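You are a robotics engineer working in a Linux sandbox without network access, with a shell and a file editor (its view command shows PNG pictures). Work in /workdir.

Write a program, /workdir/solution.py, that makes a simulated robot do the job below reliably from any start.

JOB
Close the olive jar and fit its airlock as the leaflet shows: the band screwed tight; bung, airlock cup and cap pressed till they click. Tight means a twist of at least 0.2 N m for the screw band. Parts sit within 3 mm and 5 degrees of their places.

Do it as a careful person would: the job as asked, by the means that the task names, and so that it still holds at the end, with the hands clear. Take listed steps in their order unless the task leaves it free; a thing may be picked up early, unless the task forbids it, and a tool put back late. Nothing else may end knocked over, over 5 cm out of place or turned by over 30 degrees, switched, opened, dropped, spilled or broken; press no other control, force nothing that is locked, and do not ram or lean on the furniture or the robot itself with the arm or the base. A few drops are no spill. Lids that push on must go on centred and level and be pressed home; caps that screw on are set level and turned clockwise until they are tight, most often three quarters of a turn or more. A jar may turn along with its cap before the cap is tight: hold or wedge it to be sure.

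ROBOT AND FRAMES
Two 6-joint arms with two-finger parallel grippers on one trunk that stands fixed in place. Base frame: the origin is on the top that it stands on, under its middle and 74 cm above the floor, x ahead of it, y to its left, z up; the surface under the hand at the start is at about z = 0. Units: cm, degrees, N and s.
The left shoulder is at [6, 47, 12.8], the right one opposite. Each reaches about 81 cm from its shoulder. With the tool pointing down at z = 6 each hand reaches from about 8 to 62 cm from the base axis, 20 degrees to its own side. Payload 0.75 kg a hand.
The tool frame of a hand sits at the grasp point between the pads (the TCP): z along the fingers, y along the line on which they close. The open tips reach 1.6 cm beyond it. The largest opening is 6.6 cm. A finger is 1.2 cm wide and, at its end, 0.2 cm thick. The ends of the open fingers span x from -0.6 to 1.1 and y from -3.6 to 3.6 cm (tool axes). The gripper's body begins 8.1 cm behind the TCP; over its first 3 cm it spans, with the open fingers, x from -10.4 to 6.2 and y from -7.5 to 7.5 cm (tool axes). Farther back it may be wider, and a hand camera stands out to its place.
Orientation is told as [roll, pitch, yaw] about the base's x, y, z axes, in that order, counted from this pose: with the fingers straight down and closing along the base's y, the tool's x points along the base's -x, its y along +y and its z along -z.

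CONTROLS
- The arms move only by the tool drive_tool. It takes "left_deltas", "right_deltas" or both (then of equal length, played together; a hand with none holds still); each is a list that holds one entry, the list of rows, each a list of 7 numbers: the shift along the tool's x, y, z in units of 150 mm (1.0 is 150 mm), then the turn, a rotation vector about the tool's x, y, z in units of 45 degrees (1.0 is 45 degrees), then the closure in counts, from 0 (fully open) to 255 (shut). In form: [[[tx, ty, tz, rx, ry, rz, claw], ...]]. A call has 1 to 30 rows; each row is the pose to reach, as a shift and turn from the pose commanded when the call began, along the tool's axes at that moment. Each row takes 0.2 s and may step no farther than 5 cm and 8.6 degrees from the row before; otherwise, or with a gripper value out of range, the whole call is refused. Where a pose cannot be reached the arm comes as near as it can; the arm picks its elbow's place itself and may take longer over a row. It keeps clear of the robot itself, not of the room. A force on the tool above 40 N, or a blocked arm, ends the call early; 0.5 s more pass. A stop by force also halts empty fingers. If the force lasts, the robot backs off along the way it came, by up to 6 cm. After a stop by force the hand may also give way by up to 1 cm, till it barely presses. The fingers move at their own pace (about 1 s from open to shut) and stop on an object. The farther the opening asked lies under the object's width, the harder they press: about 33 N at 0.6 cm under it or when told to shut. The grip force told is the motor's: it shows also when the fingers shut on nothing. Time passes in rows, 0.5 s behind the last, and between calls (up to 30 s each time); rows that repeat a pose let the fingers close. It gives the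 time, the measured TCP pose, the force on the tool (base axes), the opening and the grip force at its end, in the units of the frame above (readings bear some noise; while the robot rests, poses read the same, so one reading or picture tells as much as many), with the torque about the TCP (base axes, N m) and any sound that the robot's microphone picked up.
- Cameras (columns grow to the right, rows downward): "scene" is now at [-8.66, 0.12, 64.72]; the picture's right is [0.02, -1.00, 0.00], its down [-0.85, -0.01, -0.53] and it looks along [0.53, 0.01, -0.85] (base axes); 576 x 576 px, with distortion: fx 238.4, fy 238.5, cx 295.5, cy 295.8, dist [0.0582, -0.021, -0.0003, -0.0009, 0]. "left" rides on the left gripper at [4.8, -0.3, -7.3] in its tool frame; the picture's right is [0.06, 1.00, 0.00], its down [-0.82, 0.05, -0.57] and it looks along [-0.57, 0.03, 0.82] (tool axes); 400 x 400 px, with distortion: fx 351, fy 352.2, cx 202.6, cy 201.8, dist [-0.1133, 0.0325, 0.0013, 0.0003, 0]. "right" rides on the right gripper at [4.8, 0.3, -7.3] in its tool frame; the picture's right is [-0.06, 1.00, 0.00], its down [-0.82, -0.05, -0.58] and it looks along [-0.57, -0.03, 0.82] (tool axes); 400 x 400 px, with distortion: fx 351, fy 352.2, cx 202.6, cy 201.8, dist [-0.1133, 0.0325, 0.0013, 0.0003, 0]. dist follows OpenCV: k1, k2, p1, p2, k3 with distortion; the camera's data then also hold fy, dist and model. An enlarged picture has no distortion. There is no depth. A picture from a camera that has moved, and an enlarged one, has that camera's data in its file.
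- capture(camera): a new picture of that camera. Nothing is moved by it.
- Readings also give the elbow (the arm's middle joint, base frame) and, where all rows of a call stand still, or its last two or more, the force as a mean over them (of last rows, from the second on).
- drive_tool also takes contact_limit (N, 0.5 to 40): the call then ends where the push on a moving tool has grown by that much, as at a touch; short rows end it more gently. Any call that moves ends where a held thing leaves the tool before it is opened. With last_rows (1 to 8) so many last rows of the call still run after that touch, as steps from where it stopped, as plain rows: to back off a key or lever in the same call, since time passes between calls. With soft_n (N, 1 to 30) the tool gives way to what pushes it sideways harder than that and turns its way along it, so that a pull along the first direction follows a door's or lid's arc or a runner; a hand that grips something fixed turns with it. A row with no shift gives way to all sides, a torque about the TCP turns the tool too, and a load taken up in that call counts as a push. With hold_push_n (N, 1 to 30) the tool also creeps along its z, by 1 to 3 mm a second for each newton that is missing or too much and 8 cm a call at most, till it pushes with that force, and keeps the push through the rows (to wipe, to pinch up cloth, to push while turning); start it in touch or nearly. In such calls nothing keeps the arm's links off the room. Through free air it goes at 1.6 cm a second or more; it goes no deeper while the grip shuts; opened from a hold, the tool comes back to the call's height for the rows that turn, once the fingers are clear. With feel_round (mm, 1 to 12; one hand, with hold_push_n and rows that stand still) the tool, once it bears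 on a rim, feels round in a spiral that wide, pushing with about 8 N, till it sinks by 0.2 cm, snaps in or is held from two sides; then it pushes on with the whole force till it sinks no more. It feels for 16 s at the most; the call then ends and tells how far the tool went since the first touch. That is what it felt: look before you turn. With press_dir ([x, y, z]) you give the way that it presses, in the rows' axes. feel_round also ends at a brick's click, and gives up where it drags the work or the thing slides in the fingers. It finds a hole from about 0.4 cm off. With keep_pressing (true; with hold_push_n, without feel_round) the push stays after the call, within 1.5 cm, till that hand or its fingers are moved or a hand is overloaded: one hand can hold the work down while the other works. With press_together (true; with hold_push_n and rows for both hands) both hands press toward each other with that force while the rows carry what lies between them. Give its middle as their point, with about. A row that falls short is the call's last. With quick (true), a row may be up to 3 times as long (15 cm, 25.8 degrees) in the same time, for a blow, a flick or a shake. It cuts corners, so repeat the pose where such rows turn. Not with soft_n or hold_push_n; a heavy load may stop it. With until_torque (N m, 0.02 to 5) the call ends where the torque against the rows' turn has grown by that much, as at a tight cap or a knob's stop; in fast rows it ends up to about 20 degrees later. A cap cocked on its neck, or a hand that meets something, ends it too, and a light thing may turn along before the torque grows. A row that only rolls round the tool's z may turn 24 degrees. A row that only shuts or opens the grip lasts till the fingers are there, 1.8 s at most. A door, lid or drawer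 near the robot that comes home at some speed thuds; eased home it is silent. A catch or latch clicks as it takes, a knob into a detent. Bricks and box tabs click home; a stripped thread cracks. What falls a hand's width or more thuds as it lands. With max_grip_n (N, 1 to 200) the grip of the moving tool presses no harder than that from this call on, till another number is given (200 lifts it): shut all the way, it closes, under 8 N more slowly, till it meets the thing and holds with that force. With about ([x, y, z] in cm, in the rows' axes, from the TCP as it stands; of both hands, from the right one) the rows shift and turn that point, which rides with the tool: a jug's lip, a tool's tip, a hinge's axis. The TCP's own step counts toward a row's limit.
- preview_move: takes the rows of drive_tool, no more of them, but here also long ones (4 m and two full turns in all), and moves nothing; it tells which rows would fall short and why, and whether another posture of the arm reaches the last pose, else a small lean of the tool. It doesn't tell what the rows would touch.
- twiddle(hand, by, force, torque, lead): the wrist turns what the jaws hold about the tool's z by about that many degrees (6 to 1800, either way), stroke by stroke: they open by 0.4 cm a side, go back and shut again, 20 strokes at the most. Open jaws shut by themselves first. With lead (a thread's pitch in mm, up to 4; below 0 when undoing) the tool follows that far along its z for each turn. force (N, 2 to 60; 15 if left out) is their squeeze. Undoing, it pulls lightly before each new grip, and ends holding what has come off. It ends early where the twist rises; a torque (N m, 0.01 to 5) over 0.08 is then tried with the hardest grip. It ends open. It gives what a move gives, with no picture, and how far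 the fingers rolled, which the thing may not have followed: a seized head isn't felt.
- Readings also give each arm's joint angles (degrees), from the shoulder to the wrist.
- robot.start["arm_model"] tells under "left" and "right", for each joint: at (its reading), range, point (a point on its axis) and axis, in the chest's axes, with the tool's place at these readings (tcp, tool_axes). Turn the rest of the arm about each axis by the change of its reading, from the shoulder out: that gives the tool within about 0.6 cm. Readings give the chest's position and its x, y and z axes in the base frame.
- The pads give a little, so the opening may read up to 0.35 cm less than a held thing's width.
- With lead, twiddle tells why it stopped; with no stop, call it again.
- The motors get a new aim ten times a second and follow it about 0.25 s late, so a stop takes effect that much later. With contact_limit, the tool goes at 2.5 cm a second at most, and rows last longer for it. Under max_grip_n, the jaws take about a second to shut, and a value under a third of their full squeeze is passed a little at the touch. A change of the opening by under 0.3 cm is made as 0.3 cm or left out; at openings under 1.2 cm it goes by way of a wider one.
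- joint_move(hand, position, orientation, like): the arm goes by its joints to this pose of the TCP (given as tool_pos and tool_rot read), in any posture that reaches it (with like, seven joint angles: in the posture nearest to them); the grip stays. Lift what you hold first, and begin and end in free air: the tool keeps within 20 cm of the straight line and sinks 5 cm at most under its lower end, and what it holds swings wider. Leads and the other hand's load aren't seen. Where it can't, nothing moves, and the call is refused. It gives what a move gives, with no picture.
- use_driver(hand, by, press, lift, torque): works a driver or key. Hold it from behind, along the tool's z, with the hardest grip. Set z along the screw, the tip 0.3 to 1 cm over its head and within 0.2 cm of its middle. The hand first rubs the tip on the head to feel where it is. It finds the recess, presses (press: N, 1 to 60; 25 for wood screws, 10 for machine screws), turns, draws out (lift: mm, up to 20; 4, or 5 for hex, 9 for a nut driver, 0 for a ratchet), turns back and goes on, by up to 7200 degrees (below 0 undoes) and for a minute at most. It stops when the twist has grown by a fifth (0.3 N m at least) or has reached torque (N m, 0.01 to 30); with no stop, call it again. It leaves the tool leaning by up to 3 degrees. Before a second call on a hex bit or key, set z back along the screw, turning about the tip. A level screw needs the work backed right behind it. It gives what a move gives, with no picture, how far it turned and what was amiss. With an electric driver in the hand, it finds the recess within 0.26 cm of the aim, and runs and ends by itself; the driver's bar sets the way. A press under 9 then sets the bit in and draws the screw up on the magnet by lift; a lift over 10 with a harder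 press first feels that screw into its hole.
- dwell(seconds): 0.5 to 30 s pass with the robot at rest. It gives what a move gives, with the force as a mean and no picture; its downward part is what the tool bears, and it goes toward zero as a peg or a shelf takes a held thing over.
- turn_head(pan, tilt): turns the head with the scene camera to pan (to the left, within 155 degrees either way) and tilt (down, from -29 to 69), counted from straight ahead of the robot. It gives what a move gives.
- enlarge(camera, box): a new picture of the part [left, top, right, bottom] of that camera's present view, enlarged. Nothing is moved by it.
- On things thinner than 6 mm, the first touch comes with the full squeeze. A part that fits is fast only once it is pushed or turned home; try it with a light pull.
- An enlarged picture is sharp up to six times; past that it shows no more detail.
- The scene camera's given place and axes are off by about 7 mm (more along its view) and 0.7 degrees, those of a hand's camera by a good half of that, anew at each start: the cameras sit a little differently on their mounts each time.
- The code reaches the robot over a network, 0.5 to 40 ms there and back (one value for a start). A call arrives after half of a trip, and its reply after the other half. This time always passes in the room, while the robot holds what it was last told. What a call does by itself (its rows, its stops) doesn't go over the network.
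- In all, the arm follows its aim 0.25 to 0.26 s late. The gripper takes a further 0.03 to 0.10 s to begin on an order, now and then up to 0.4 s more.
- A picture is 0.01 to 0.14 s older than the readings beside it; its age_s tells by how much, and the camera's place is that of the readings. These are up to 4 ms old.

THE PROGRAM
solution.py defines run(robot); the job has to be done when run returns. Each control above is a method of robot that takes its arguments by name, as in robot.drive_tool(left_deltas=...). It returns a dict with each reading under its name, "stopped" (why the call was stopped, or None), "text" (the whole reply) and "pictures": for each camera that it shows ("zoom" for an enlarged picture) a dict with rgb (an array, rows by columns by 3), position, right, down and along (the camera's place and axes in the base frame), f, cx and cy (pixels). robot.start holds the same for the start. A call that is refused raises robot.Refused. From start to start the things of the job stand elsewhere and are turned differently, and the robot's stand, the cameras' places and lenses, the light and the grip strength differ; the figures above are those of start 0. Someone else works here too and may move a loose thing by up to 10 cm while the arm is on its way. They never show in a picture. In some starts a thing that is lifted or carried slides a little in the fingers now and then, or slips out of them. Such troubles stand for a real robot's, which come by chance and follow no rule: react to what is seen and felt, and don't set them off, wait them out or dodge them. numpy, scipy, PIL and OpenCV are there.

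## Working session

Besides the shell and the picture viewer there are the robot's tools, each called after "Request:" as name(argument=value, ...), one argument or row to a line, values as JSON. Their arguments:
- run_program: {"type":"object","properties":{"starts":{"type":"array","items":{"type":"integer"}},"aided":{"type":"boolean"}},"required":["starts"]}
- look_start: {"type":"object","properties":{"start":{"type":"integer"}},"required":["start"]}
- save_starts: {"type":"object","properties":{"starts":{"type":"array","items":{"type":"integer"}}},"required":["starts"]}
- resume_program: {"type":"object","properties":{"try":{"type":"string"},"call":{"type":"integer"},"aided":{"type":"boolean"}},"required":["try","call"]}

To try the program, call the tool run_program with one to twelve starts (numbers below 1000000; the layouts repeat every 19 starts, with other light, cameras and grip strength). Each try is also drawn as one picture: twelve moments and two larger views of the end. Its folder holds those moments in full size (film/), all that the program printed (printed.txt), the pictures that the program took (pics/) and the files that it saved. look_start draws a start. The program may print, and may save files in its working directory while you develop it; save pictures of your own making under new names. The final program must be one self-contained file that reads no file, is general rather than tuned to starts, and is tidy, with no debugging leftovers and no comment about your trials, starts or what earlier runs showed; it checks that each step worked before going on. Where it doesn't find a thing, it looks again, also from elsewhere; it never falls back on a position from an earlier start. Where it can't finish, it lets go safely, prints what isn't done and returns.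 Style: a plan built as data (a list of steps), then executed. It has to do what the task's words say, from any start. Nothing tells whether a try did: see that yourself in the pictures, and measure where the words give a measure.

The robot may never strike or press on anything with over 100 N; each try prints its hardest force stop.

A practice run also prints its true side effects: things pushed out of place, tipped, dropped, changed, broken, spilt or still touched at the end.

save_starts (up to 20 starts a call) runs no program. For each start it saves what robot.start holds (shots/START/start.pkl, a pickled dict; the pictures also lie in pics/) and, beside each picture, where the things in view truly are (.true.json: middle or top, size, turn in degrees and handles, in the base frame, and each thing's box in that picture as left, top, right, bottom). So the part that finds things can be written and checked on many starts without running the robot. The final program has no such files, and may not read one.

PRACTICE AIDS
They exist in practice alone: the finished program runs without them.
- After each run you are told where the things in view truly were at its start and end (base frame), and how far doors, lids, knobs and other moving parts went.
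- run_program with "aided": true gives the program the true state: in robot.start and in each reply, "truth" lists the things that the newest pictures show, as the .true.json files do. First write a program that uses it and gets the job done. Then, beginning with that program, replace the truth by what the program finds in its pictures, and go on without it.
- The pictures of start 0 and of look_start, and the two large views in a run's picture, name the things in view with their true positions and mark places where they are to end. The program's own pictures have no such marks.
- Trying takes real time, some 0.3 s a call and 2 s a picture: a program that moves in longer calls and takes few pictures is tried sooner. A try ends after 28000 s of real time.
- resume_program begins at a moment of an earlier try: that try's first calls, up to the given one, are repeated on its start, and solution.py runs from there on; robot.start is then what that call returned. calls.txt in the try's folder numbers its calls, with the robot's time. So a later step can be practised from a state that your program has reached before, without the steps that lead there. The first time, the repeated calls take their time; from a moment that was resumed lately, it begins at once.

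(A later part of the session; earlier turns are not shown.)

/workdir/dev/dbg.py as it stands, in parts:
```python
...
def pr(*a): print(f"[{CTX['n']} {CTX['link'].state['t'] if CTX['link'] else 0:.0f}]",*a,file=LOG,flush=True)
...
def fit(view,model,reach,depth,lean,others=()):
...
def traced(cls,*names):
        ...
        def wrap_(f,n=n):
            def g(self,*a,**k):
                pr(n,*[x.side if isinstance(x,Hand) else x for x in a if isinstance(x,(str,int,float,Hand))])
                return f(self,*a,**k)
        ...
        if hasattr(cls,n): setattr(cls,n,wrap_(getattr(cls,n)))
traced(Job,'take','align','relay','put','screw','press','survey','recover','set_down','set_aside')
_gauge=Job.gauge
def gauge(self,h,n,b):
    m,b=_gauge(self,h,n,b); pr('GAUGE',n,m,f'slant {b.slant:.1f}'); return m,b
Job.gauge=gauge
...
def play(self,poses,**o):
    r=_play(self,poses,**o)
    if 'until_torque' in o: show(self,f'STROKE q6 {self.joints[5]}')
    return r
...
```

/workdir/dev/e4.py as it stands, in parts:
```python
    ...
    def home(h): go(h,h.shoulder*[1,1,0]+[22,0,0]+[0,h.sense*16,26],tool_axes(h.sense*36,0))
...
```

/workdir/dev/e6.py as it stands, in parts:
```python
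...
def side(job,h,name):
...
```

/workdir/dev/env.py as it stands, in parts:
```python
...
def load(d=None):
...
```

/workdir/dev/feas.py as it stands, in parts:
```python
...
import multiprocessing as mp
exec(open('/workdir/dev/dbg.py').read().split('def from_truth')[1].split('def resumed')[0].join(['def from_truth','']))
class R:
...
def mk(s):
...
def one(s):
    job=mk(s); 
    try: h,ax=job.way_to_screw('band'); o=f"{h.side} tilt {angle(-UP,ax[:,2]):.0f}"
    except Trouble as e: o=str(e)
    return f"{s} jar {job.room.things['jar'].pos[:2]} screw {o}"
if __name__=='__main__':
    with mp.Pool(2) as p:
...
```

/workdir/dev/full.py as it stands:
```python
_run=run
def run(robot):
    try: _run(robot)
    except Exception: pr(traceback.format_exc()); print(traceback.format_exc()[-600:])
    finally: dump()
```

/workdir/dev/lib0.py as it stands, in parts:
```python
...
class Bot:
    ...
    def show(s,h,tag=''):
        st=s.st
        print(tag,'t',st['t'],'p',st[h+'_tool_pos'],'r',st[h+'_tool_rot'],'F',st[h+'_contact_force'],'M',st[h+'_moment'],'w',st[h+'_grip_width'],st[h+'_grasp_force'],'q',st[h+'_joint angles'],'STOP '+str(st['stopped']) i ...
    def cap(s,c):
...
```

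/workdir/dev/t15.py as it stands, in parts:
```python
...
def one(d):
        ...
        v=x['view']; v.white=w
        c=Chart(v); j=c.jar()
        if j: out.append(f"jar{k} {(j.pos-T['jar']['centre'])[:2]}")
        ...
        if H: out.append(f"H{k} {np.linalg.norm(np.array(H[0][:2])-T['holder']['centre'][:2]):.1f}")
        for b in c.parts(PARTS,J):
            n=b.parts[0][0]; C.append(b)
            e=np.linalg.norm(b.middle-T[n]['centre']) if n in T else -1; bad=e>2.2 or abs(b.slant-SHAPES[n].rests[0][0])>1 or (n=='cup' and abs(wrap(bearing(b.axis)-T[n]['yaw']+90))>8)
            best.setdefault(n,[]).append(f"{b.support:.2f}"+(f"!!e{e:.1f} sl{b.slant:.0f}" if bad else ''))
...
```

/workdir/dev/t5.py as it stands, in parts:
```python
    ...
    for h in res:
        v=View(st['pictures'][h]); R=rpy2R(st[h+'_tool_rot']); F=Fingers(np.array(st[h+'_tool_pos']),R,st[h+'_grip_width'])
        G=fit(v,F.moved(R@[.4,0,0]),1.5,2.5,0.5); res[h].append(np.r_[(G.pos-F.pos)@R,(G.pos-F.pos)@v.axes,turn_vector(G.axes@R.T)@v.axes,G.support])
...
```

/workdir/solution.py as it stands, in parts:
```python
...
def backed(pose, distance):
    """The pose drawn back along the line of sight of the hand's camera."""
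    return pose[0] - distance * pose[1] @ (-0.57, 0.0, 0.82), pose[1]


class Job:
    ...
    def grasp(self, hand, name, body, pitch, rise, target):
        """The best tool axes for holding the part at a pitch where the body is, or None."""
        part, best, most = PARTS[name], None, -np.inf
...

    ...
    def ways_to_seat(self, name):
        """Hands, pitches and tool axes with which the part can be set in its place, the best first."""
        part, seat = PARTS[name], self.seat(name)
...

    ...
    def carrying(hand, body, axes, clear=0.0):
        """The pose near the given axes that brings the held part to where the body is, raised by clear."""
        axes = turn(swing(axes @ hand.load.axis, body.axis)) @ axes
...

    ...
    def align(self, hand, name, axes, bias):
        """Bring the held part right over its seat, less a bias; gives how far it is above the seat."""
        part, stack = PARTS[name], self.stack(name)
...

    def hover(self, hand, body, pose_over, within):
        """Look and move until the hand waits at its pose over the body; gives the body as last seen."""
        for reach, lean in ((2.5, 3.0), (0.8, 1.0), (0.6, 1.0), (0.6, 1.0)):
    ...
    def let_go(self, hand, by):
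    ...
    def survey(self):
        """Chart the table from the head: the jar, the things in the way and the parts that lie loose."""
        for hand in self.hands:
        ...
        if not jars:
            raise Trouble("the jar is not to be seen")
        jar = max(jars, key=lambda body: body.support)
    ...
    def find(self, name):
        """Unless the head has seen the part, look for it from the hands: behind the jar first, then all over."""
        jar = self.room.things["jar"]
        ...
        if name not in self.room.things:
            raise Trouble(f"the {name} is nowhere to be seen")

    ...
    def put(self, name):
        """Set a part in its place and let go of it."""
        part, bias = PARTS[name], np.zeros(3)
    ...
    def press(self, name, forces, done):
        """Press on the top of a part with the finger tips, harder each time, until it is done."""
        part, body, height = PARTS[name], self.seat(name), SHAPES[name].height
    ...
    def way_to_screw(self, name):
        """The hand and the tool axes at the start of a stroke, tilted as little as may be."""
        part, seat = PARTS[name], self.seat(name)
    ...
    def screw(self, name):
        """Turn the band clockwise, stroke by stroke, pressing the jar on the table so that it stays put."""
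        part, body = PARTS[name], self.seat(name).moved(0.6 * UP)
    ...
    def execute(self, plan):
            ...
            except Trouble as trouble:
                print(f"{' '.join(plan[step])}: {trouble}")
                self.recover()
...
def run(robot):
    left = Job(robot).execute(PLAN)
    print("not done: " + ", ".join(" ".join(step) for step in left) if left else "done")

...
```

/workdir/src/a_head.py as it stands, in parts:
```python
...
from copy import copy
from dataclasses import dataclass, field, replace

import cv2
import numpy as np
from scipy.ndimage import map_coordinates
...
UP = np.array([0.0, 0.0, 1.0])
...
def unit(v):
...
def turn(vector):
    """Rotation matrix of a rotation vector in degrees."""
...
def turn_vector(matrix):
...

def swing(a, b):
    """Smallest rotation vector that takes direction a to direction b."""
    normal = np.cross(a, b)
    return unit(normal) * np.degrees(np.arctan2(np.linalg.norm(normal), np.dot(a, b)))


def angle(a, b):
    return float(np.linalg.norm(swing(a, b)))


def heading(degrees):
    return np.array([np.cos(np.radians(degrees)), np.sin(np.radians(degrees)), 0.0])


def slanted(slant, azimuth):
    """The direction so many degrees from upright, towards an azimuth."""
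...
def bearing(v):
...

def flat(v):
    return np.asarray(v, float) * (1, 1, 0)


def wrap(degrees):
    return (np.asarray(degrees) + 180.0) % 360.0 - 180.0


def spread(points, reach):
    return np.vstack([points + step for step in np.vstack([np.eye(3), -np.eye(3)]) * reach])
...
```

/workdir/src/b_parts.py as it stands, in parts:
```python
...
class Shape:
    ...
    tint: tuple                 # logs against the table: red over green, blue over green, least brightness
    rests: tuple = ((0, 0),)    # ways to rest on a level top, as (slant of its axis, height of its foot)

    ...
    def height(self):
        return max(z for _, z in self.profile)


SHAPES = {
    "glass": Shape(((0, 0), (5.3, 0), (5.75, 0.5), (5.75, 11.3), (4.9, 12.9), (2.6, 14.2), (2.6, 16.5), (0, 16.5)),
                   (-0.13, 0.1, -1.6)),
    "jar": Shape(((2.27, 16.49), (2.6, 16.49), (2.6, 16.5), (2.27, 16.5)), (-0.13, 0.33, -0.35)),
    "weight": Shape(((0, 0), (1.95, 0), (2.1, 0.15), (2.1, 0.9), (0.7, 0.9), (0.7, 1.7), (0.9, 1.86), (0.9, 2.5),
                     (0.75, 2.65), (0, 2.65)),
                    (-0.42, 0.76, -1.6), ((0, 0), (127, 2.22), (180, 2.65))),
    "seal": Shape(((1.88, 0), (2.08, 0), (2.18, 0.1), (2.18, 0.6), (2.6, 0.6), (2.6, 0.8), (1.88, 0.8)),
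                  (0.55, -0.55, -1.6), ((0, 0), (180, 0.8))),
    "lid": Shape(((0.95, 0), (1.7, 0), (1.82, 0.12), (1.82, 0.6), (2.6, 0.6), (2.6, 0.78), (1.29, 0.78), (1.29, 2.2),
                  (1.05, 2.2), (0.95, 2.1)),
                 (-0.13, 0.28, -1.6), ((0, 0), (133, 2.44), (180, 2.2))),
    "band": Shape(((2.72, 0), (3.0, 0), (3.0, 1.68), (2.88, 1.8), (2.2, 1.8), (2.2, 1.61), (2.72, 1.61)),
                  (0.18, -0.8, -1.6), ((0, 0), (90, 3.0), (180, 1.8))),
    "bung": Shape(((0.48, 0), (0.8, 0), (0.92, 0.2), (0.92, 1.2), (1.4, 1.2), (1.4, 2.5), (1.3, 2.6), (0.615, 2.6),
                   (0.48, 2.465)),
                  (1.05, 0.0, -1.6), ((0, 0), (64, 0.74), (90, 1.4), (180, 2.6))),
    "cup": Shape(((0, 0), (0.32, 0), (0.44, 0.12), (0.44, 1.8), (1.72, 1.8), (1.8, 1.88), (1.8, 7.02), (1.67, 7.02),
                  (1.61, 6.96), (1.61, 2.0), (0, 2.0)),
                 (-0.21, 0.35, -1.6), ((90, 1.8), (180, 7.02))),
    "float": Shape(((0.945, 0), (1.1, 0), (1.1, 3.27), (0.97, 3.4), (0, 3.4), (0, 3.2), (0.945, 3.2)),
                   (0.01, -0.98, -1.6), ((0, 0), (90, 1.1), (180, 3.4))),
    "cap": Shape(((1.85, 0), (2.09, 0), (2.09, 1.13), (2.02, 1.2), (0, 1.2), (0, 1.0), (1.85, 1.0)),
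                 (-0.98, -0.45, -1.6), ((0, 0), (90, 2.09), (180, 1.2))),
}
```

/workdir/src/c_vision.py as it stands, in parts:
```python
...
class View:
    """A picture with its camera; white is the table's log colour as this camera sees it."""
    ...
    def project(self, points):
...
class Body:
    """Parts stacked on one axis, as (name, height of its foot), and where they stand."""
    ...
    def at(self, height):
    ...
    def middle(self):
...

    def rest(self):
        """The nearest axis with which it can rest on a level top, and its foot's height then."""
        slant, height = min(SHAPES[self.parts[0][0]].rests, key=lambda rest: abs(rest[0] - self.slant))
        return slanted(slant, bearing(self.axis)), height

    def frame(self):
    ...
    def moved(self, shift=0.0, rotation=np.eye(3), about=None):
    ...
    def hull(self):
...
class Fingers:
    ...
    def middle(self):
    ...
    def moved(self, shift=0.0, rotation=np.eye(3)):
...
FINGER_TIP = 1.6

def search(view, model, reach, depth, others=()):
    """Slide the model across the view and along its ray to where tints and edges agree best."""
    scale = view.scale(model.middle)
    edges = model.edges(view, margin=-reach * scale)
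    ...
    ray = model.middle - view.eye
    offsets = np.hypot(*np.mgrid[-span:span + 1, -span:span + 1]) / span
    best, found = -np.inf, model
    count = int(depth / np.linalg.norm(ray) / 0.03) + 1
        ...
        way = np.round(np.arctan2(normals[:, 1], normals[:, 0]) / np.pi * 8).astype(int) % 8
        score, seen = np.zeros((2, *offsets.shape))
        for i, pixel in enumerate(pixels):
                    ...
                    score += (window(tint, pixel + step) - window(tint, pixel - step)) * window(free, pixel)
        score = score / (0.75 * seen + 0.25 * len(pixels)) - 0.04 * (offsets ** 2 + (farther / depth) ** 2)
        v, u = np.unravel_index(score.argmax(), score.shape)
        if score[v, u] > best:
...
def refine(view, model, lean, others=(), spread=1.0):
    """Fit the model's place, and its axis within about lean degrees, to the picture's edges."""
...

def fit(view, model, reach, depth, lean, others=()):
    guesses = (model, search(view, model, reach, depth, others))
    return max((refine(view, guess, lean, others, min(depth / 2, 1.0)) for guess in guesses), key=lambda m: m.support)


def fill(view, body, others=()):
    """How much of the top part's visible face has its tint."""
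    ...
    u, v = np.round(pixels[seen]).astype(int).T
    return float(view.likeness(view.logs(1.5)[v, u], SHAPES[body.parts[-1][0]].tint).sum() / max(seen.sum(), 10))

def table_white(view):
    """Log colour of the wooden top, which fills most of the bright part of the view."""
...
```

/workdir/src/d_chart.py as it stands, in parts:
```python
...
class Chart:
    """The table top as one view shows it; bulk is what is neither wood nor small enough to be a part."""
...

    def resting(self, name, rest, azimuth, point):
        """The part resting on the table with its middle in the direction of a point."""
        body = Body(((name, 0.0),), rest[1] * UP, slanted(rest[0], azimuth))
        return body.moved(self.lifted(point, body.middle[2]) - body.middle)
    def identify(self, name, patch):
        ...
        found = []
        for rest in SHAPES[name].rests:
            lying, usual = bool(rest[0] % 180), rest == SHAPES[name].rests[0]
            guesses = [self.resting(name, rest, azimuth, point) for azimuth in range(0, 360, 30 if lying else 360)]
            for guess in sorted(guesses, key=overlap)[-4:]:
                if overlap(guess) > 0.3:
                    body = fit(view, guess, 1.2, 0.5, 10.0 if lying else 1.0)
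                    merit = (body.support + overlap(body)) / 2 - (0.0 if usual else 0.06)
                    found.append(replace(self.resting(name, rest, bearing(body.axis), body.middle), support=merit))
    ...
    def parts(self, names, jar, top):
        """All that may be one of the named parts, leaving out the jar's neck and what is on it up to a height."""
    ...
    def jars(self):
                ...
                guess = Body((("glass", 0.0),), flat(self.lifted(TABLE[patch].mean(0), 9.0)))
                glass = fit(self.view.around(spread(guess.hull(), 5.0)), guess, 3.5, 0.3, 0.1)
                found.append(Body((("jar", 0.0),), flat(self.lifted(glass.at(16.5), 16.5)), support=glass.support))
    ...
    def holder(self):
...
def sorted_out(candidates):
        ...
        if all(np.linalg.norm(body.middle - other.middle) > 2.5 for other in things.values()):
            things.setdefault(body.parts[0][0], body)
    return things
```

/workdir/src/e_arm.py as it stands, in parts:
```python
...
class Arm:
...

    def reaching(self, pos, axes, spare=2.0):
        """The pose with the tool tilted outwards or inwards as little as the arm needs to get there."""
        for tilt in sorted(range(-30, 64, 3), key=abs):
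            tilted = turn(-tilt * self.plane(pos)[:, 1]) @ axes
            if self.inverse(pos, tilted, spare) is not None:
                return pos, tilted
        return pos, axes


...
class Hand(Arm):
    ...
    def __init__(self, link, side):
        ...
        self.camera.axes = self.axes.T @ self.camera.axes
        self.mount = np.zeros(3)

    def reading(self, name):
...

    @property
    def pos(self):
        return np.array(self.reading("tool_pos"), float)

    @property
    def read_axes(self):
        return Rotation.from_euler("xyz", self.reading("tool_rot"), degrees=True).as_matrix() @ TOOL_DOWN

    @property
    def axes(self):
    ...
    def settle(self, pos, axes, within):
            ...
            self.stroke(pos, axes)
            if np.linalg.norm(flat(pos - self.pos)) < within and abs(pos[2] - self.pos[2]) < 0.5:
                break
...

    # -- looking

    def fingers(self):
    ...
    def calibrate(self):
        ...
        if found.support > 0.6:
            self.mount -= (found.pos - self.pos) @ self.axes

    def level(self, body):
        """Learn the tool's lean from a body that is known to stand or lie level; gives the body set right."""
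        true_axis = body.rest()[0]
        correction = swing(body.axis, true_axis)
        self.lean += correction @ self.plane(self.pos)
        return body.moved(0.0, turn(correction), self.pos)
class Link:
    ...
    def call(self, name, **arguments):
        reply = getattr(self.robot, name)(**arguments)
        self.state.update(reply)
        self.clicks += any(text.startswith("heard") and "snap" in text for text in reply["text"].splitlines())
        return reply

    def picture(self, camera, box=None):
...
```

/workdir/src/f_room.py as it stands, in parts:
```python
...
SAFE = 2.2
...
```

```bash
cd /workdir; python3 - <<'EOF'
def sub(p,*pairs):
    s=open(p).read()
    for a,b in zip(pairs[::2],pairs[1::2]):
        assert a in s,(p,a); s=s.replace(a,b)
    open(p,'w').write(s)
sub('src/a_head.py','''def swing(a, b):
    """Smallest rotation vector that takes direction a to direction b."""
    normal = np.cross(a, b)
    return unit(normal) * np.degrees(np.arctan2(np.linalg.norm(normal), np.dot(a, b)))


def angle(a, b):
    return float(np.linalg.norm(swing(a, b)))
''','''def angle(a, b):
    return float(np.degrees(np.arctan2(np.linalg.norm(np.cross(a, b)), np.dot(a, b))))


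def swing(a, b):
    """Smallest rotation vector that takes direction a to direction b."""
    return unit(np.cross(a, b)) * angle(a, b)
''','''def wrap(degrees):
    return (np.asarray(degrees) + 180.0) % 360.0 - 180.0


''','','''def flat(v):
    return np.asarray(v, float) * (1, 1, 0)
''','''def flat(v):
    return np.asarray(v, float) * (1, 1, 0)


def sideways(v):
    return float(np.hypot(v[0], v[1]))
''')
open('dev/env.py','a').write("def wrap(d): return (np.asarray(d)+180.)%360.-180.\n")
sub('src/b_parts.py','''        return max(z for _, z in self.profile)
''','''        return max(z for _, z in self.profile)

    def foot_height(self, slant):
        """How high its foot is when it touches a level top at that slant."""
        return max(r * np.sin(np.radians(slant)) - z * np.cos(np.radians(slant)) for r, z in self.profile)
''','''    rests: tuple = ((0, 0),)    # ways to rest on a level top, as (slant of its axis, height of its foot)''',
'''    rests: tuple = (0,)         # slants of its axis with which it can rest on a level top, the usual one first''',
'((0, 0), (127, 2.22), (180, 2.65))','(0, 127, 180)','((0, 0), (180, 0.8))','(0, 180)','((0, 0), (133, 2.44), (180, 2.2))','(0, 133, 180)',
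'((0, 0), (90, 3.0), (180, 1.8))','(0, 90, 180)','((0, 0), (64, 0.74), (90, 1.4), (180, 2.6))','(0, 64, 90, 180)','((90, 1.8), (180, 7.02))','(90, 180)',
'((0, 0), (90, 1.1), (180, 3.4))','(0, 90, 180)','((0, 0), (90, 2.09), (180, 1.2))','(0, 90, 180)')
sub('src/c_vision.py','''    def rest(self):
        """The nearest axis with which it can rest on a level top, and its foot's height then."""
        slant, height = min(SHAPES[self.parts[0][0]].rests, key=lambda rest: abs(rest[0] - self.slant))
        return slanted(slant, bearing(self.axis)), height
''','''    @property
    def name(self):
        return self.parts[-1][0]

    @property
    def upset(self):
        """Whether it lies otherwise than usual."""
        return abs(self.slant - SHAPES[self.parts[0][0]].rests[0]) > 20.0
''',"SHAPES[body.parts[-1][0]].tint","SHAPES[body.name].tint",
'''def search(view, model, reach, depth, others=()):
    """Slide the model across the view and along its ray to where tints and edges agree best."""
''','''def search(view, model, reach, rise, others=()):
    """Slide the model by up to reach, and about rise in height, to where tints and edges agree best."""
''','''    offsets = np.hypot(*np.mgrid[-span:span + 1, -span:span + 1]) / span
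''','''    down, right = np.mgrid[-span:span + 1, -span:span + 1] / (scale * shrink)
    depth = np.hypot(rise, 0.7 * reach)
''','np.zeros((2, *offsets.shape))','np.zeros((2, *down.shape))',
'''        score = score / (0.75 * seen + 0.25 * len(pixels)) - 0.04 * (offsets ** 2 + (farther / depth) ** 2)
''','''        higher = right * view.axes[2, 0] + down * view.axes[2, 1] + farther * unit(ray)[2]
        score /= 0.75 * seen + 0.25 * len(pixels)
        score -= 0.04 * ((right ** 2 + down ** 2) / reach ** 2 + (farther / depth) ** 2 + (higher / rise) ** 2)
''','''def fit(view, model, reach, depth, lean, others=()):
    guesses = (model, search(view, model, reach, depth, others))
    return max((refine(view, guess, lean, others, min(depth / 2, 1.0)) for guess in guesses), key=lambda m: m.support)
''','''def fit(view, model, reach, rise, lean, others=()):
    guesses = (model, search(view, model, reach, rise, others))
    return max((refine(view, guess, lean, others, min(reach / 2, 1.0)) for guess in guesses), key=lambda m: m.support)
''')
sub('src/d_chart.py','''    def resting(self, name, rest, azimuth, point):''','''    def resting(self, name, slant, azimuth, point):''',
"Body(((name, 0.0),), rest[1] * UP, slanted(rest[0], azimuth))","Body(((name, 0.0),), SHAPES[name].foot_height(slant) * UP, slanted(slant, azimuth))",
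'''        for rest in SHAPES[name].rests:
            lying, usual = bool(rest[0] % 180), rest == SHAPES[name].rests[0]
''','''        for slant in SHAPES[name].rests:
            lying = bool(slant % 180)
''',"self.resting(name, rest,","self.resting(name, slant,","(0.0 if usual else 0.06)","0.06 * guess.upset","body.parts[0][0], body","body.name, body",
"guess, 3.5, 0.3, 0.1)","guess, 3.5, 1.5, 0.1)","guess, 1.2, 0.5, 10.0","guess, 1.2, 1.0, 10.0")
sub('src/e_arm.py','''    def reaching(self, pos, axes, spare=2.0):
        """The pose with the tool tilted outwards or inwards as little as the arm needs to get there."""
        for tilt in sorted(range(-30, 64, 3), key=abs):
            tilted = turn(-tilt * self.plane(pos)[:, 1]) @ axes
            if self.inverse(pos, tilted, spare) is not None:
                return pos, tilted
        return pos, axes
''','''    def reaching(self, point, axes, at=(0.0, 0.0, 0.0)):
        """A pose that has the point at that place of the tool's frame, tilted as little as the arm needs."""
        for tilt in sorted(range(-30, 64, 3), key=abs):
            tilted = turn(-tilt * self.plane(point)[:, 1]) @ axes
            if self.inverse(point - tilted @ at, tilted, 2.0) is not None:
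                return point - tilted @ at, tilted
        return point - axes @ at, axes
''','''        true_axis = body.rest()[0]
        correction = swing(body.axis, true_axis)
''','''        correction = swing(body.axis, slanted(SHAPES[body.parts[0][0]].rests[0], bearing(body.axis)))
''','''Learn the tool's lean from a body that is known to stand or lie level; gives the body set right.''','''Learn the tool's lean from a body that is known to rest as usual; gives the body set right.''',
'''        reply = getattr(self.robot, name)(**arguments)
''','''        try:
            reply = getattr(self.robot, name)(**arguments)
        except self.robot.Refused as refusal:
            raise Trouble(f"the robot refused: {refusal}") from refusal
''','np.linalg.norm(flat(pos - self.pos))','sideways(pos - self.pos)')
EOF
cat > src/g_plan.py <<'EOF'


# ---------------------------------------------------------------- the plan

@dataclass(frozen=True)
class Part:
    """How a part is held and where it belongs."""
    name: str
    seat: float                 # height of its foot above the jar's when it is home
    entry: float                # the same where it first meets what lies below
    sits_on: tuple              # what the camera aims by
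    pinch: float                # where the pads take it, above its foot
    width: float                # how wide it is there
    upset: tuple                # pinch and width when it has fallen over
    force: float                # the grip
    push: float = 0.0           # the push with which it is set in
    short: float = -0.1         # how far above its seat the hand stops
    proud: float = 0.3          # how high it may still stand when it is let go
    play: float = 0.5           # how far off the axis it may be then
    release: float = 1.0        # how far the fingers open to let it go
    tips: float = 0.0           # the opening with which the finger tips press on its top
    aside: float = 0.0          # the pinch's distance from its axis
    bite: float = 0.4           # how far the finger tips pass the pinch
    look: tuple = (1.6, 0.0)    # how far above its entry and how far back it waits for a close look
    pitches: tuple = (15, 20, 25, 30, 10, 5, 0)     # angles between its axis and the tool, the best first

    def suiting(self, body):
        """The hold for the way the body lies."""
        return replace(self, pinch=self.upset[0], width=self.upset[1], force=8.0) if body.upset else self

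    def pose(self, body, axes, clear=0.0):
        """The TCP's pose for holding the body, raised by clear."""
        pinch = body.at(self.pinch) + self.aside * axes[:, 1]
        return pinch - (FINGER_TIP - self.bite) * axes[:, 2] + clear * UP, axes


PARTS = {part.name: part for part in (
    Part("weight", 13.08, 16.5, ("jar",), 1.9, 1.8, (0.45, 4.2), 30.0, proud=0.6, play=0.2, release=0.6,
         pitches=(5, 10, 15, 0)),
    Part("seal", 15.9, 16.5, ("jar",), 0.75, 0.7, (0.2, 0.7), 8.0, push=6.0, proud=0.7, release=0.8, tips=4.2, aside=2.24),
    Part("lid", 16.1, 16.7, ("seal",), 1.65, 2.58, (0.69, 5.2), 30.0, push=6.0),
    Part("band", 15.27, 16.9, ("seal", "lid"), 0.85, 6.0, (0.45, 6.0), 30.0, short=0.4, proud=1.2),
    Part("bung", 17.1, 18.3, ("lid", "band"), 1.9, 2.8, (1.7, 2.8), 6.0, push=6.0, proud=1.0, tips=1.7),
    Part("cup", 17.9, 19.7, ("band", "bung"), 2.45, 3.6, (2.6, 3.6), 15.0, push=4.0, proud=1.2, release=1.5, tips=3.15,
         bite=0.8, look=(0.6, 2.0), pitches=(55, 60)),
    Part("float", 20.35, 24.9, ("bung", "cup"), 3.1, 2.2, (2.0, 2.2), 8.0, short=1.9, proud=2.6, play=0.15, release=0.4),
    Part("cap", 23.98, 24.9, ("bung", "cup"), 0.8, 4.18, (0.3, 4.18), 8.0, push=4.0, proud=0.8, tips=2.5),
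)}

PLAN = [
    ("put", "weight"), ("check", "weight"),
    ("put", "seal"), ("flatten", "seal"),
    ("put", "lid"), ("check", "lid"),
    ("put", "band"), ("screw", "band"),
    ("put", "bung"), ("click", "bung"),
    ("put", "cup"), ("click", "cup"),
    ("put", "float"), ("check", "float"),
    ("put", "cap"), ("click", "cap"),
]
EOF
cat > src/h_job.py <<'EOF'


# ---------------------------------------------------------------- the job

IN_VIEW, PAST_LOAD = (-1.0, 0.0, 7.5), (0.5, 3.3, 11.0)     # where in the tool's frame a first look has its target
TILTS = range(-40, 51, 5)                                   # how far the tool can lean just above the table
STROKE, SCREW_PUSH, SCREW_TORQUE = 120.0, 10.0, 0.35
TROUBLES = 12


def backed(pose, distance):
    """The pose drawn back along the line of sight of the hand's camera."""
    return pose[0] - distance * pose[1] @ (-0.57, 0.0, 0.82), pose[1]


def confirmed(body, least=0.5):
    if body.support < least:
        raise Trouble(f"the {body.name} is not where it was expected")
    return body


class Job:
    def __init__(self, robot):
        self.link = Link(robot)
        self.hands = self.link.hands
        self.room = Room(self.hands)
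        self.placed, self.origin, self.clicks_before = [], None, 0

    @property
    def jar(self):
        return self.room.things["jar"]

    def seat(self, part):
        return Body(((part.name, 0.0),), self.jar.at(part.seat))

    def stack(self, part):
        return Body(tuple((name, PARTS[name].seat if name in PARTS else 0.0) for name in part.sits_on), self.jar.pos)

    def nearest(self, point):
        return sorted(self.hands, key=lambda hand: np.linalg.norm(hand.shoulder - point))

    # -- choosing hands and grasps

    def grasp(self, hand, part, body, pitch, rise=5.0, target=None):
        """The best tool axes for holding the part at a pitch where the body is, or None."""
        best, most = None, -np.inf
        first = bearing(body.axis if sideways(body.axis) > 0.02 else body.pos - hand.shoulder)
        for azimuth in first + np.arange(0, 360, 180 if sideways(body.axis) > 0.02 else 15):
            axes = body.frame() @ tool_axes(azimuth, pitch)
            poses = [part.pose(body, axes, clear) for clear in (0.0, rise / 2, rise)]
            if any(hand.inverse(*pose, spare=2.0) is None for pose in poses[::-2]):
                continue
            joints = hand.inverse(*poses[0])
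            opening = min(part.width + 2.2, FULL_OPENING)
            free = min(self.room.clearance(hand, pose, opening, target or part.name) for pose in poses)
            merit = min(free, 4.0) - 0.005 * abs(joints[5]) - 0.02 * abs(joints[3])
            if free > SAFE and merit > most:
                best, most = axes, merit
        return best

    def ways_to_seat(self, part):
        """Hands, pitches and tool axes with which the part can be set in its place, the best first."""
        for pitch in part.pitches:
            for hand in self.nearest(self.jar.pos):
                axes = self.grasp(hand, part, self.seat(part), pitch, part.entry - part.seat + 2.5, "jar")
                if axes is not None:
                    yield hand, pitch, axes

    def free_spots(self, body, slant):
        """Ways to set the body on the table at a slant, clear of everything, the roomiest first."""
        grid = block((10, 46), (-36, 36), (0, 0))[::4]
        gaps = self.room.gaps(grid, body.name)
        merit = np.minimum(gaps, 12.0) - 0.04 * np.linalg.norm(grid - body.middle, axis=1)
        for spot in grid[[i for i in np.argsort(-merit) if gaps[i] > 7.0]]:
            for azimuth in range(0, 360, 45 if slant else 360):
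                laid = replace(body, pos=SHAPES[body.name].foot_height(slant) * UP, axis=slanted(slant, azimuth))
                yield laid.moved(spot - flat(laid.middle))

    def way_to_relay(self, part, body):
        """How to bring a part nearer to being seated: within reach of a hand that can, or right way up."""
        usual, seaters = SHAPES[part.name].rests[0], list(islice(self.ways_to_seat(part), 4))
        present = round(body.slant) if body.upset else usual
        grasps = cache(lambda hand, pitch: self.grasp(hand, part, body, pitch))
        for slant in range(usual, max(present - 55, usual) + 1, 5):
            givers = [(hand, tilt + side * present) for tilt in sorted(TILTS, key=abs) for side in (1, -1)
                      for hand in self.hands if TILTS[0] <= tilt + side * (present - slant) <= TILTS[-1]]
            givers = list(islice((giver for giver in dict.fromkeys(givers) if grasps(*giver) is not None), 6))
            for spot in self.free_spots(body, slant) if givers else ():
                if body.upset or any(self.grasp(hand, part, spot, pitch) is not None for hand, pitch, _ in seaters):
                    for hand, pitch in givers:
                        axes = self.grasp(hand, part, spot, pitch)
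                        if axes is not None:
                            return hand, grasps(hand, pitch), spot, axes
        raise Trouble(f"no hand can bring the {part.name} within reach")

    def way_to_screw(self, part):
        """The hand and the tool axes at the start of a stroke, tilted as little as may be."""
        seat = self.seat(part)
        for tilt in range(0, 45, 4):
            for hand in self.nearest(seat.pos):
                stroke = [tool_axes(bearing(seat.pos - hand.shoulder) + a, tilt) for a in np.linspace(1, -1, 5) * STROKE / 2]
                poses = [part.pose(seat, axes, clear) for axes in stroke for clear in (0.0, 4.5)]
                if all(hand.inverse(*pose, spare=1.0) is not None and self.room.clearance(hand, pose, target="jar") > SAFE
                       for pose in poses):
                    return hand, stroke[0]
        raise Trouble(f"no hand can turn the {part.name}")

    # -- getting about

    def travel(self, hand, goal):
        for other in self.hands:
            if other is not hand:
                self.park(other)
        high = hand.reaching(goal[0] + 2.0 * UP, goal[1])
        hand.play(self.room.route(hand, high) + line(high, (goal[0], high[1]), 0.8))

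    def park(self, hand):
        if not hand.parked:
            hand.play(self.room.route(hand, hand.home))

    # -- looking

    def survey(self):
        """Chart the table from the head: the jar, the things in the way and the parts that lie loose."""
        for hand in self.hands:
            self.park(hand)
        whole = View(self.link.picture("scene"))
        white = whole.white = table_white(whole)
        boxes = [frame_round(whole.project([(24.0, y, 0.0)]), whole.size, 200) for y in (0.0, 28.0, -28.0)]
        charts = [Chart(whole)] + [Chart(View(self.link.picture("scene", box), white)) for box in boxes]
        jars = [jar for chart in charts for jar in chart.jars() if self.room.on_table(jar.pos, 6.0)]
        if not jars:
            raise Trouble("the jar is not to be seen")
        jar = max(jars, key=lambda body: body.support)
        holders = [column for chart in charts[1:] for column in chart.holder() if self.room.on_table(column, 2.0)]
        self.room.fixtures = np.reshape(charts[0].leaflet() + holders, (-1, 4))
        loose = [body for chart in charts[1:] for body in chart.parts(PARTS, jar, self.room.stack_top)]
        self.room.things = {"jar": jar, **sorted_out(loose)}

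    def find(self, name):
        """Unless the head has seen the part, look for it from the hands: behind the jar first, then all over."""
        places = [self.jar.pos * 1.4] + [np.array([x, y, 0.0]) for x in (12.0, 42.0) for y in (12.0, -12.0, 40.0, -40.0)]
        while name not in self.room.things:
            if not places:
                raise Trouble(f"the {name} is nowhere to be seen")
            place = places.pop(0)
            hand = self.nearest(place)[0]
            way = flat(place - hand.shoulder)
            out = np.clip(sideways(way) - 2.0, 22.0, 42.0)
            tilt = np.degrees(np.arctan2(sideways(way) - out + 5.0, 35.0)) - 23.0
            self.travel(hand, (flat(hand.shoulder) + out * unit(way) + 30.0 * UP, tool_axes(bearing(way), tilt)))
            seen = Chart(hand.view()).parts([n for n in PARTS if n not in self.placed], self.jar, self.room.stack_top)
            self.room.things = {**sorted_out(seen), **self.room.things}
        return self.room.things[name]

    @staticmethod
    def refit_load(hand, view):
        """Measure anew how the part sits in the fingers."""
        held = fit(view, hand.held, 0.7, 0.5, 3.0)
        if held.support < 0.7:
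            held = max(held, fit(view, hand.held, 1.5, 1.0, 15.0), key=lambda body: body.support)
        hand.held = confirmed(held)
        return held

    def sight(self, hand, body, reach, lean):
        """Measure a body that rests near where it is expected, and what the hand holds, in one picture."""
        points = [spread(body.hull(), 0.8 * reach + 0.2)] + ([spread(hand.held.hull(), 0.5)] if hand.load else [])
        view = hand.view(np.vstack(points))
        held = [self.refit_load(hand, view)] if hand.load else []
        seen = confirmed(fit(view, body, reach, min(0.6 * reach, 1.0), 5.0 if body.upset else lean, held))
        return seen if body.upset else hand.level(seen)

    @staticmethod
    def hover(hand, body, pose_over, within):
        """Look and move until the hand waits at its pose over the body; gives the body as last seen."""
        for reach, lean in ((2.5, 3.0), (0.8, 1.0), (0.6, 1.0), (0.6, 1.0)):
            view = hand.view(spread(body.hull(), 0.8 * reach + 0.2))
            body = confirmed(fit(view, body, reach, min(0.6 * reach, 1.0), lean))
            pos, axes = pose_over(body)
            if reach < 2 and sideways(pos - hand.pos) < within:
                break
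            hand.settle(pos, axes, within / 2)
        return body

    def gauge(self, hand, part):
        """How far a part is from its seat, and its slant; what it sits on is measured too, if that shows well."""
        body, stack = hand.held or self.seat(part), self.stack(part)
        view = hand.view(np.vstack([spread(body.hull(), 0.8), spread(stack.hull(), 0.5)]))
        body = self.refit_load(hand, view) if hand.load else confirmed(fit(view, body, 0.8, 0.8, 5.0))
        seen = fit(view, stack, 0.5, 0.3, 0.05, [body])
        if seen.support > 0.7 and fill(view, seen, [body]) > 0.7:
            stack = seen
        return body.pos - stack.at(part.seat), body.slant

    # -- handling a part

    def take(self, hand, part, axes):
        """Pick the part up; gives how high the table seemed to the hand."""
        body = self.room.things[part.name]
        rise = body.hull()[:, 2].max() - body.at(part.pinch)[2] + part.bite + 0.7
        hand.claw = 255.0 * max(1 - (part.width + 2.2) / FULL_OPENING, 0.0)
        self.travel(hand, hand.reaching(body.at(part.pinch), axes, np.add(IN_VIEW, (0.0, 0.0, rise - 1.5))))
        for reach, lean in ((3.0, 4.0), (1.0, 1.0), (0.6, 0.5), (0.6, 0.5), (0.6, 0.5)):
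            before, body = body, self.sight(hand, body, reach, lean)
            if sideways(body.axis) > 0.5:
                axes = turn((bearing(body.axis) - bearing(before.axis)) * UP) @ axes
            self.room.things[part.name] = body
            goal = part.pose(body, axes)[0]
            if reach < 2 and sideways(goal - hand.pos) < 0.13 and np.linalg.norm(turn_vector(axes @ hand.axes.T)) < 2:
                break
            hand.stroke(*part.pose(body, axes, rise))
        hand.shift(goal + 0.15 * UP - hand.pos, 0.6)
        hand.held, self.origin = body, (part, body, axes)
        hand.grip(0.0, part.force)
        del self.room.things[part.name]
        hand.shift(5.0 * UP)
        self.refit_load(hand, hand.view(spread(hand.held.hull(), 0.9)))
        return body.pos[2] - SHAPES[part.name].foot_height(body.slant)

    @staticmethod
    def carrying(hand, body, axes, clear=0.0):
        """The pose near the given axes that brings the held part to where the body is, raised by clear."""
        axes = turn(swing(axes @ hand.load.axis, body.axis)) @ axes
        return body.pos - axes @ hand.load.pos + clear * UP, axes

    def set_down(self, hand, part, spot, axes):
        """Put the held part on the table; a flat one that comes down on its edge is drawn along until it lies."""
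        pos, axes = self.carrying(hand, spot, axes)
        self.travel(hand, (pos + 4.0 * UP, axes))
        hand.settle(pos + 1.5 * UP, axes, 0.5)
        shape, way = SHAPES[part.name], [(pos - 0.8 * UP, axes)]
        if shape.radius > 0.75 * shape.height and 20.0 < spot.slant < 115.0:
            back = -heading(bearing(spot.axis))
            sink = shape.foot_height(spot.slant) + part.pinch * (spot.axis[2] - 1.0) - 0.3
            way = [(pos + 0.7 * UP, axes), (pos + 2.5 * back - 0.7 * UP, axes),
                   (pos + 4.0 * back - sink * UP, turn(swing(axes[:, 2], -UP) / 2) @ axes)]
        for pose in way:
            for _ in range(2):
                if not hand.play(line(hand.pose, pose, 0.3), contact_limit=8.0)["stopped"] or hand.pos[2] < pos[2] + 0.7:
                    break
        self.room.things[part.name] = replace(hand.held, axis=spot.axis)
        hand.let_go(2.2)
        hand.shift(6.0 * UP)

    def fetch(self, part):
        """Take the part with a grasp that can seat it, by way of other places if need be; gives hand and axes."""
        for _ in range(6):
            body = self.find(part.name)
            for hand, pitch, seat_axes in () if body.upset else self.ways_to_seat(part):
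                axes = self.grasp(hand, part, body, pitch)
                if axes is not None:
                    self.take(hand, part, axes)
                    return hand, seat_axes
            hold = part.suiting(body)
            hand, axes, spot, spot_axes = self.way_to_relay(hold, body)
            self.set_down(hand, hold, spot.moved(self.take(hand, hold, axes) * UP), spot_axes)
            if body.upset:
                self.survey()
        raise Trouble(f"no grasp can seat the {part.name}")

    def align(self, hand, part, axes, bias):
        """Bring the held part right over its seat, less a bias; gives how far it is above the seat."""
        stack = self.stack(part)
        for reach, lean in ((3.0, 0.05 if part.sits_on == ("jar",) else 0.7), (0.8, 0.05), (0.4, 0.05), (0.4, 0.05)):
            before, stack = stack, self.sight(hand, stack, reach, lean)
            self.jar.pos = stack.pos
            if reach < 2 and sideways(stack.at(part.entry) - before.at(part.entry)) < 0.1:
                break
            hand.settle(*backed(self.carrying(hand, stack, axes, part.entry + part.look[0]), part.look[1]), 0.2)
        hand.settle(*self.carrying(hand, confirmed(stack, 0.6).moved(-bias), axes, part.entry + 0.7), 0.05)
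        return hand.held.pos[2] - stack.at(part.seat)[2]

    def come_over(self, part):
        """Have an empty hand look down on a part on the jar from close by."""
        top = self.seat(part).at(SHAPES[part.name].height)
        hand = min(self.hands, key=lambda h: np.linalg.norm(h.pos - top))
        if hand.axes[2, 2] > -0.8 or np.linalg.norm(hand.pos - top) > 10.0:
            hand = self.nearest(top)[0]
            axes = hand.reaching(top + 7.0 * UP, tool_axes(bearing(top - hand.shoulder), 15.0))[1]
            self.travel(hand, hand.reaching(top, axes, IN_VIEW))
            seen = confirmed(fit(hand.view(spread(self.seat(part).hull(), 2.2)), self.seat(part), 2.5, 1.0, 3.0))
            self.jar.pos = self.jar.pos + flat(seen.at(SHAPES[part.name].height) - top)
            hand.settle(seen.at(SHAPES[part.name].height + 3.0), axes, 0.5)
        else:
            hand.settle(*hand.pose, 0.5)
        return hand

    def press(self, part, forces, done):
        """Press on the top of a part with the finger tips, harder each time, until it is done."""
        hand, height = self.come_over(part), SHAPES[part.name].height
        axes = hand.axes

        def pose_over(body, clear=1.5):
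            return body.at(height) + clear * UP - FINGER_TIP * axes[:, 2], axes

        for force in forces:
            if done(hand):
                return
            hand.grip(part.tips)
            body = self.hover(hand, self.seat(part), pose_over, 0.15)
            hand.bear_down(hand.pos[2] - pose_over(body, -0.2)[0][2], force)
            hand.ease()
            hand.shift(2.0 * UP, 0.8)
            hand.settle(*pose_over(body, 2.5), 0.5)
        if not done(hand):
            raise Trouble(f"the {part.name} does not go home")

    # -- the steps of the plan

    def put(self, part):
        """Set a part in its place and let go of it."""
        hand, axes = self.fetch(part)
        self.clicks_before, bias = self.link.clicks, np.zeros(3)
        self.travel(hand, hand.reaching(self.jar.at(self.room.stack_top), axes, PAST_LOAD))
        for _ in range(4):
            hand.bear_down(self.align(hand, part, axes, bias) - part.short, part.push)
            hand.ease()
            miss = self.gauge(hand, part)[0]
            if miss[2] < part.proud and sideways(miss) < part.play:
                break
            bias += 0.7 * flat(miss) * (miss[2] < part.proud)
            hand.shift((part.entry + 1.5 - part.seat - miss[2]) * UP, 0.8)
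        else:
            raise Trouble(f"the {part.name} does not go into its place")
        hand.let_go(part.release)
        self.placed.append(part.name)
        self.room.stack_top = max(self.room.stack_top, part.seat + SHAPES[part.name].height)
        hand.shift((self.jar.at(self.room.stack_top)[2] + 1.5 - hand.fingers().middle[2]) * UP, 0.8)

    def check(self, part):
        miss, slant = self.gauge(self.come_over(part), part)

    def flatten(self, part):
        def lies_flat(hand):
            miss, slant = self.gauge(hand, part)
            return miss[2] < 0.25 and slant < 2.5

        self.press(part, (12.0, 16.0, 20.0, 20.0), lies_flat)

    def click(self, part):
        self.press(part, (8.0, 12.0, 16.0, 20.0, 24.0, 28.0), lambda hand: self.link.clicks > self.clicks_before)

    def screw(self, part):
        """Turn the band clockwise, stroke by stroke, pressing the jar on the table so that it stays put."""
        body = self.seat(part).moved(0.6 * UP)
        hand, first = self.way_to_screw(part)
        whole = turn(-STROKE * UP)
        last = whole @ first
        hand.claw = 0.0
        self.travel(hand, hand.reaching(body.middle, last, IN_VIEW))
        body = self.sight(hand, body, 2.5, 3.0)
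        hand.settle(*part.pose(body, last, 2.2), 0.1)
        body = ending = self.hover(hand, body, lambda b: part.pose(b, last, 2.2), 0.15)
        pivot = None
        for _ in range(8):
            hand.play(line(hand.pose, part.pose(body, first, 3.0), 3.0))
            hand.settle(*part.pose(body, first, 2.2), 0.3)
            body = self.hover(hand, body, lambda b: part.pose(b, first, 2.2), 0.12)
            if pivot is None:       # the band seems to wander as the wrist turns: the readings have it off the axis
                pivot = np.linalg.lstsq(np.eye(3) - whole, flat(ending.pos - body.pos), rcond=1e-3)[0]
            hand.bear_down(hand.pos[2] - part.pose(body, first)[0][2])
            hand.grip(0.0)
            hand.bear_down(0.0, SCREW_PUSH)
            (pos, axes), centre = hand.pose, body.pos + pivot
            turns = [turn(-a * UP) for a in np.linspace(0, STROKE, 31)[1:]]
            stopped = hand.play([(centre + r @ (pos - centre), r @ axes) for r in turns], until_torque=SCREW_TORQUE)["stopped"]
            hand.ease()
            hand.grip(FULL_OPENING)
            hand.shift(3.0 * UP, 0.8)
            if stopped:
                self.jar.pos = flat(hand.fingers().middle) + self.jar.pos[2] * UP
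                hand.settle(*hand.pose, 0.5)
                if self.gauge(hand, part)[0][2] < 0.3:
                    return
        raise Trouble(f"the {part.name} does not get tight")

    # -- running the plan

    def clear_up(self):
        """Get the hands clear and empty, and chart the table anew."""
        for hand in self.hands:
            if hand.load and hand.opening < 0.35 * self.origin[0].width:
                hand.load = None
            if not hand.parked and self.room.things:
                hand.ease()
                if not hand.load:
                    hand.let_go(0.6)
                hand.shift(4.0 * UP)
        self.survey()
        for hand in self.hands:
            if hand.load:
                self.set_down(hand, *self.origin)
            elif not hand.calibrated:
                hand.calibrate()

    def execute(self, plan):
        """Work through the steps, starting afresh after each trouble; gives those that are not done."""
        step = 0
        for _ in range(TROUBLES):
            try:
                self.clear_up()
                fallen = [name for name in self.placed if name in self.room.things]
                if fallen:
                    self.placed = self.placed[:self.placed.index(fallen[0])]
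                    step = plan.index(("put", fallen[0]))
                while step < len(plan):
                    action, name = plan[step]
                    getattr(self, action)(PARTS[name])
                    step += 1
                break
            except Trouble as trouble:
                print(f"{' '.join(plan[step])}: {trouble}")
        for hand in self.hands:
            self.park(hand)
        return plan[step:]


def run(robot):
    left = Job(robot).execute(PLAN)
    print("not done: " + ", ".join(" ".join(step) for step in left) if left else "done")
EOF
cat > dev/ed.py <<'EOF'
def sub(p,*pairs):
    p='/workdir/'+p; s=open(p).read()
    for a,b in zip(pairs[::2],pairs[1::2]):
        assert a in s,(p,a); s=s.replace(a,b)
    open(p,'w').write(s)
EOF
cd dev; python3 - <<'EOF'
from ed import sub
sub('src/a_head.py','from dataclasses import dataclass, field, replace\n','from dataclasses import dataclass, field, replace\nfrom functools import cache\nfrom itertools import islice\n')
sub('src/e_arm.py','''        self.mount = np.zeros(3)
''','''        self.mount, self.calibrated = np.zeros(3), False
        rest = flat(self.shoulder) + (22.0, 4.0 * self.sense, 32.0)
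        self.home = rest, tool_axes(bearing(rest - self.shoulder), 0.0)
''','''    @property
    def held(self):''','''    @property
    def parked(self):
        return np.linalg.norm(self.pos - self.home[0]) < 4.0

    @property
    def held(self):''','''    # -- looking
''','''    def let_go(self, by):
        self.load = None
        self.grip(min(self.opening + by, FULL_OPENING))

    # -- looking
''','''            self.mount -= (found.pos - self.pos) @ self.axes
''','''            self.mount -= (found.pos - self.pos) @ self.axes
        self.calibrated = True
''')
sub('dev/dbg.py',"pr(n,*[x.side if isinstance(x,Hand) else x for x in a if isinstance(x,(str,int,float,Hand))])","pr(n,*[x.side if isinstance(x,Hand) else x.name if isinstance(x,Part) else x for x in a if isinstance(x,(str,int,float,Hand,Part))])",
"'take','align','relay','put','screw','press','survey','recover','set_down','set_aside'","'take','align','way_to_relay','put','screw','press','check','clear_up','set_down'",
"""def gauge(self,h,n,b):
    m,b=_gauge(self,h,n,b); pr('GAUGE',n,m,f'slant {b.slant:.1f}'); return m,b""","""def gauge(self,h,n):
    m,b=_gauge(self,h,n); pr('GAUGE',n.name,m,f'slant {b:.1f}'); return m,b""")
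sub('dev/feas.py',"way_to_screw('band')","way_to_screw(PARTS['band'])")
sub('dev/t15.py',"c.parts(PARTS,J)","c.parts(PARTS,J,16.5)","rests[0][0]","rests[0]","j=c.jar()","j=max(c.jars(),key=lambda b:b.support,default=None)")
sub('dev/full.py',"print(traceback.format_exc()[-600:])","print(traceback.format_exc()[-300:])")
EOF
cat > sim.py <<'EOF'
"""offline kinematic dry run of the planners on all layouts"""
from feas import *
import traceback
def fake(job):
    st=job.link.state
    def play(h,poses,**o):
        p,a=poses[-1]; prev=h.pose
        for pp,aa in poses:
            if h.inverse(pp,aa) is None: job.notes.append(f'noIK@{job.now}'); break
        st[h.side+'_tool_pos']=p; st[h.side+'_tool_rot']=Rotation.from_matrix(a@TOOL_DOWN).as_euler('xyz',degrees=True); q=h.inverse(p,a)
        if q is not None: st[h.side+'_joint angles']=np.insert(q,2,0)
        st[h.side+'_grip_width']=job.origin[0].width if h.load and h.claw>250 else 6.6*(1-h.claw/255); job.link.clicks+=1
        return {'stopped':'x' if 'until_torque' in o else None}
    Hand.play=play; Hand.view=lambda h,p=None:None; Hand.calibrate=lambda h:0
    globals()['fit']=lambda v,m,*a:replace(m,support=1.0); globals()['fill']=lambda *a:0
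    import env,feas; env.fit=fit; env.fill=fill
def one(s,flip=None):
    job=mk(s); job.notes=[]; job.now=''; fake(job); t0=time.time(); job.survey=lambda:[job.park(h) for h in job.hands]
    take=job.take
    def t(h,part,axes): job.notes.append(f"{h.side[0].upper()}{part.name}{angle(-UP,axes[:,2]):.0f}"); return take(h,part,axes)
    job.take=t
    route=job.room.route
    def r(h,goal):
        P=route(h,goal); c=min(job.room.clearance(h,p,h.opening,load=h.load) for p in P[1:])
        if c<1.5: job.notes.append(f'tight{c:.1f}@{job.now}')
        return P
    job.room.route=r; job.survey()
    for a,n in PLAN:
        job.now=a+' '+n
        try: getattr(job,a)(PARTS[n])
        except Trouble as e: job.notes.append(f'!!{job.now}: {e}')
        except Exception: job.notes.append(traceback.format_exc()); break
    return f"{s} {time.time()-t0:.0f}s "+' '.join(dict.fromkeys(job.notes))
if __name__=='__main__':
    with mp.Pool(2) as p:
        for r in p.imap(one,list(map(int,sys.argv[1:])) or range(19)): print(r,flush=True)
EOF
OMP_NUM_THREADS=1 python3 sim.py
```

```text
0 6s Rweight10 Lseal15 Llid20 Lband20 Rbung15 Rcup35 Rfloat25 Rcap20
1 12s Lweight15 Lseal15 Llid15 tight1.2@put lid Lband15 Lbung15 Rcup35 Rfloat0 Lfloat30 Rcap30
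2 8s Rweight5 tight0.9@put weight Lseal15 Llid15 Lband15 Rbung15 Rcup35 !!put cup: there is no free way for the right arm Rfloat25 Rcap30
3 8s Lweight10 Lseal15 Llid15 Lband15 Rbung15 Rcup0 Rcup30 Lfloat20 Rcap25
4 24s Lweight5 Lseal15 Rlid45 Rlid25 Lband15 Lbung15 Rcup35 Rfloat0 Lfloat30 Rcap0 Lcap30
5 9s Lweight5 Lseal15 Rlid15 Lband15 Rbung15 Lcup35 !!put cup: there is no free way for the left arm tight1.4@click cup Lfloat15 Rcap25
6 6s Lweight5 Lseal15 Llid15 Lband15 Lbung15 Rcup30 Rfloat25 Lcap15
7 11s Lweight15 Lseal15 Llid15 Lband15 Rbung10 Lbung15 Rcup35 Rfloat0 Lfloat30 Lcap25
8 5s Rweight5 Lseal20 Llid25 Lband25 Rbung15 Rcup0 Rcup35 Rfloat15 Rcap15
9 28s Lweight5 Lseal15 Llid15 Lband15 Lbung20 Rcup0 !!put cup: no hand can bring the cup within reach Rfloat20 Lfloat15 Rcap0 Lcap15
10 9s Rweight10 Rseal15 Rlid15 Lband15 Rbung15 Rcup0 Rcup35 Rfloat15 Rcap15
11 6s Rweight5 Lseal20 Llid20 Rband25 Rbung15 Rcup0 Rcup35 Rfloat15 Rcap15
12 8s Lweight15 Lseal15 Rlid15 Lband15 Lbung15 Rcup30 Rfloat15 Rcap15
13 16s Lweight15 Lseal15 Llid15 Lband15 Rbung0 Lbung15 Lcup0 Lcup35 Rfloat0 Lfloat30 Rcap0 Lcap30
14 10s Lweight5 Lseal15 Llid15 Lband15 Lbung15 Rcup10 Rcup35 Rfloat30 Lcap25
15 8s Rweight5 Lseal15 Rlid15 Lband15 Lbung20 Rcup30 !!put cup: there is no free way for the right arm Rfloat20 Rcap15
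16 15s Lweight5 Lseal15 Llid20 Lband15 Lbung20 Rcup0 !!put cup: no hand can bring the cup within reach Rfloat30 Rcap25
17 14s Lweight15 !!put weight: there is no free way for the left arm !!check weight: there is no free way for the left arm Lseal15 tight0.2@put seal Llid15 Lband20 Lbung15 Rcup35 Rfloat0 Lfloat20 Lcap15
18 11s Lweight10 Lweight5 Lseal15 Llid15 Lband15 Rbung25 Lcup35 Rfloat0 Lfloat20 Rcap0 Lcap20
```

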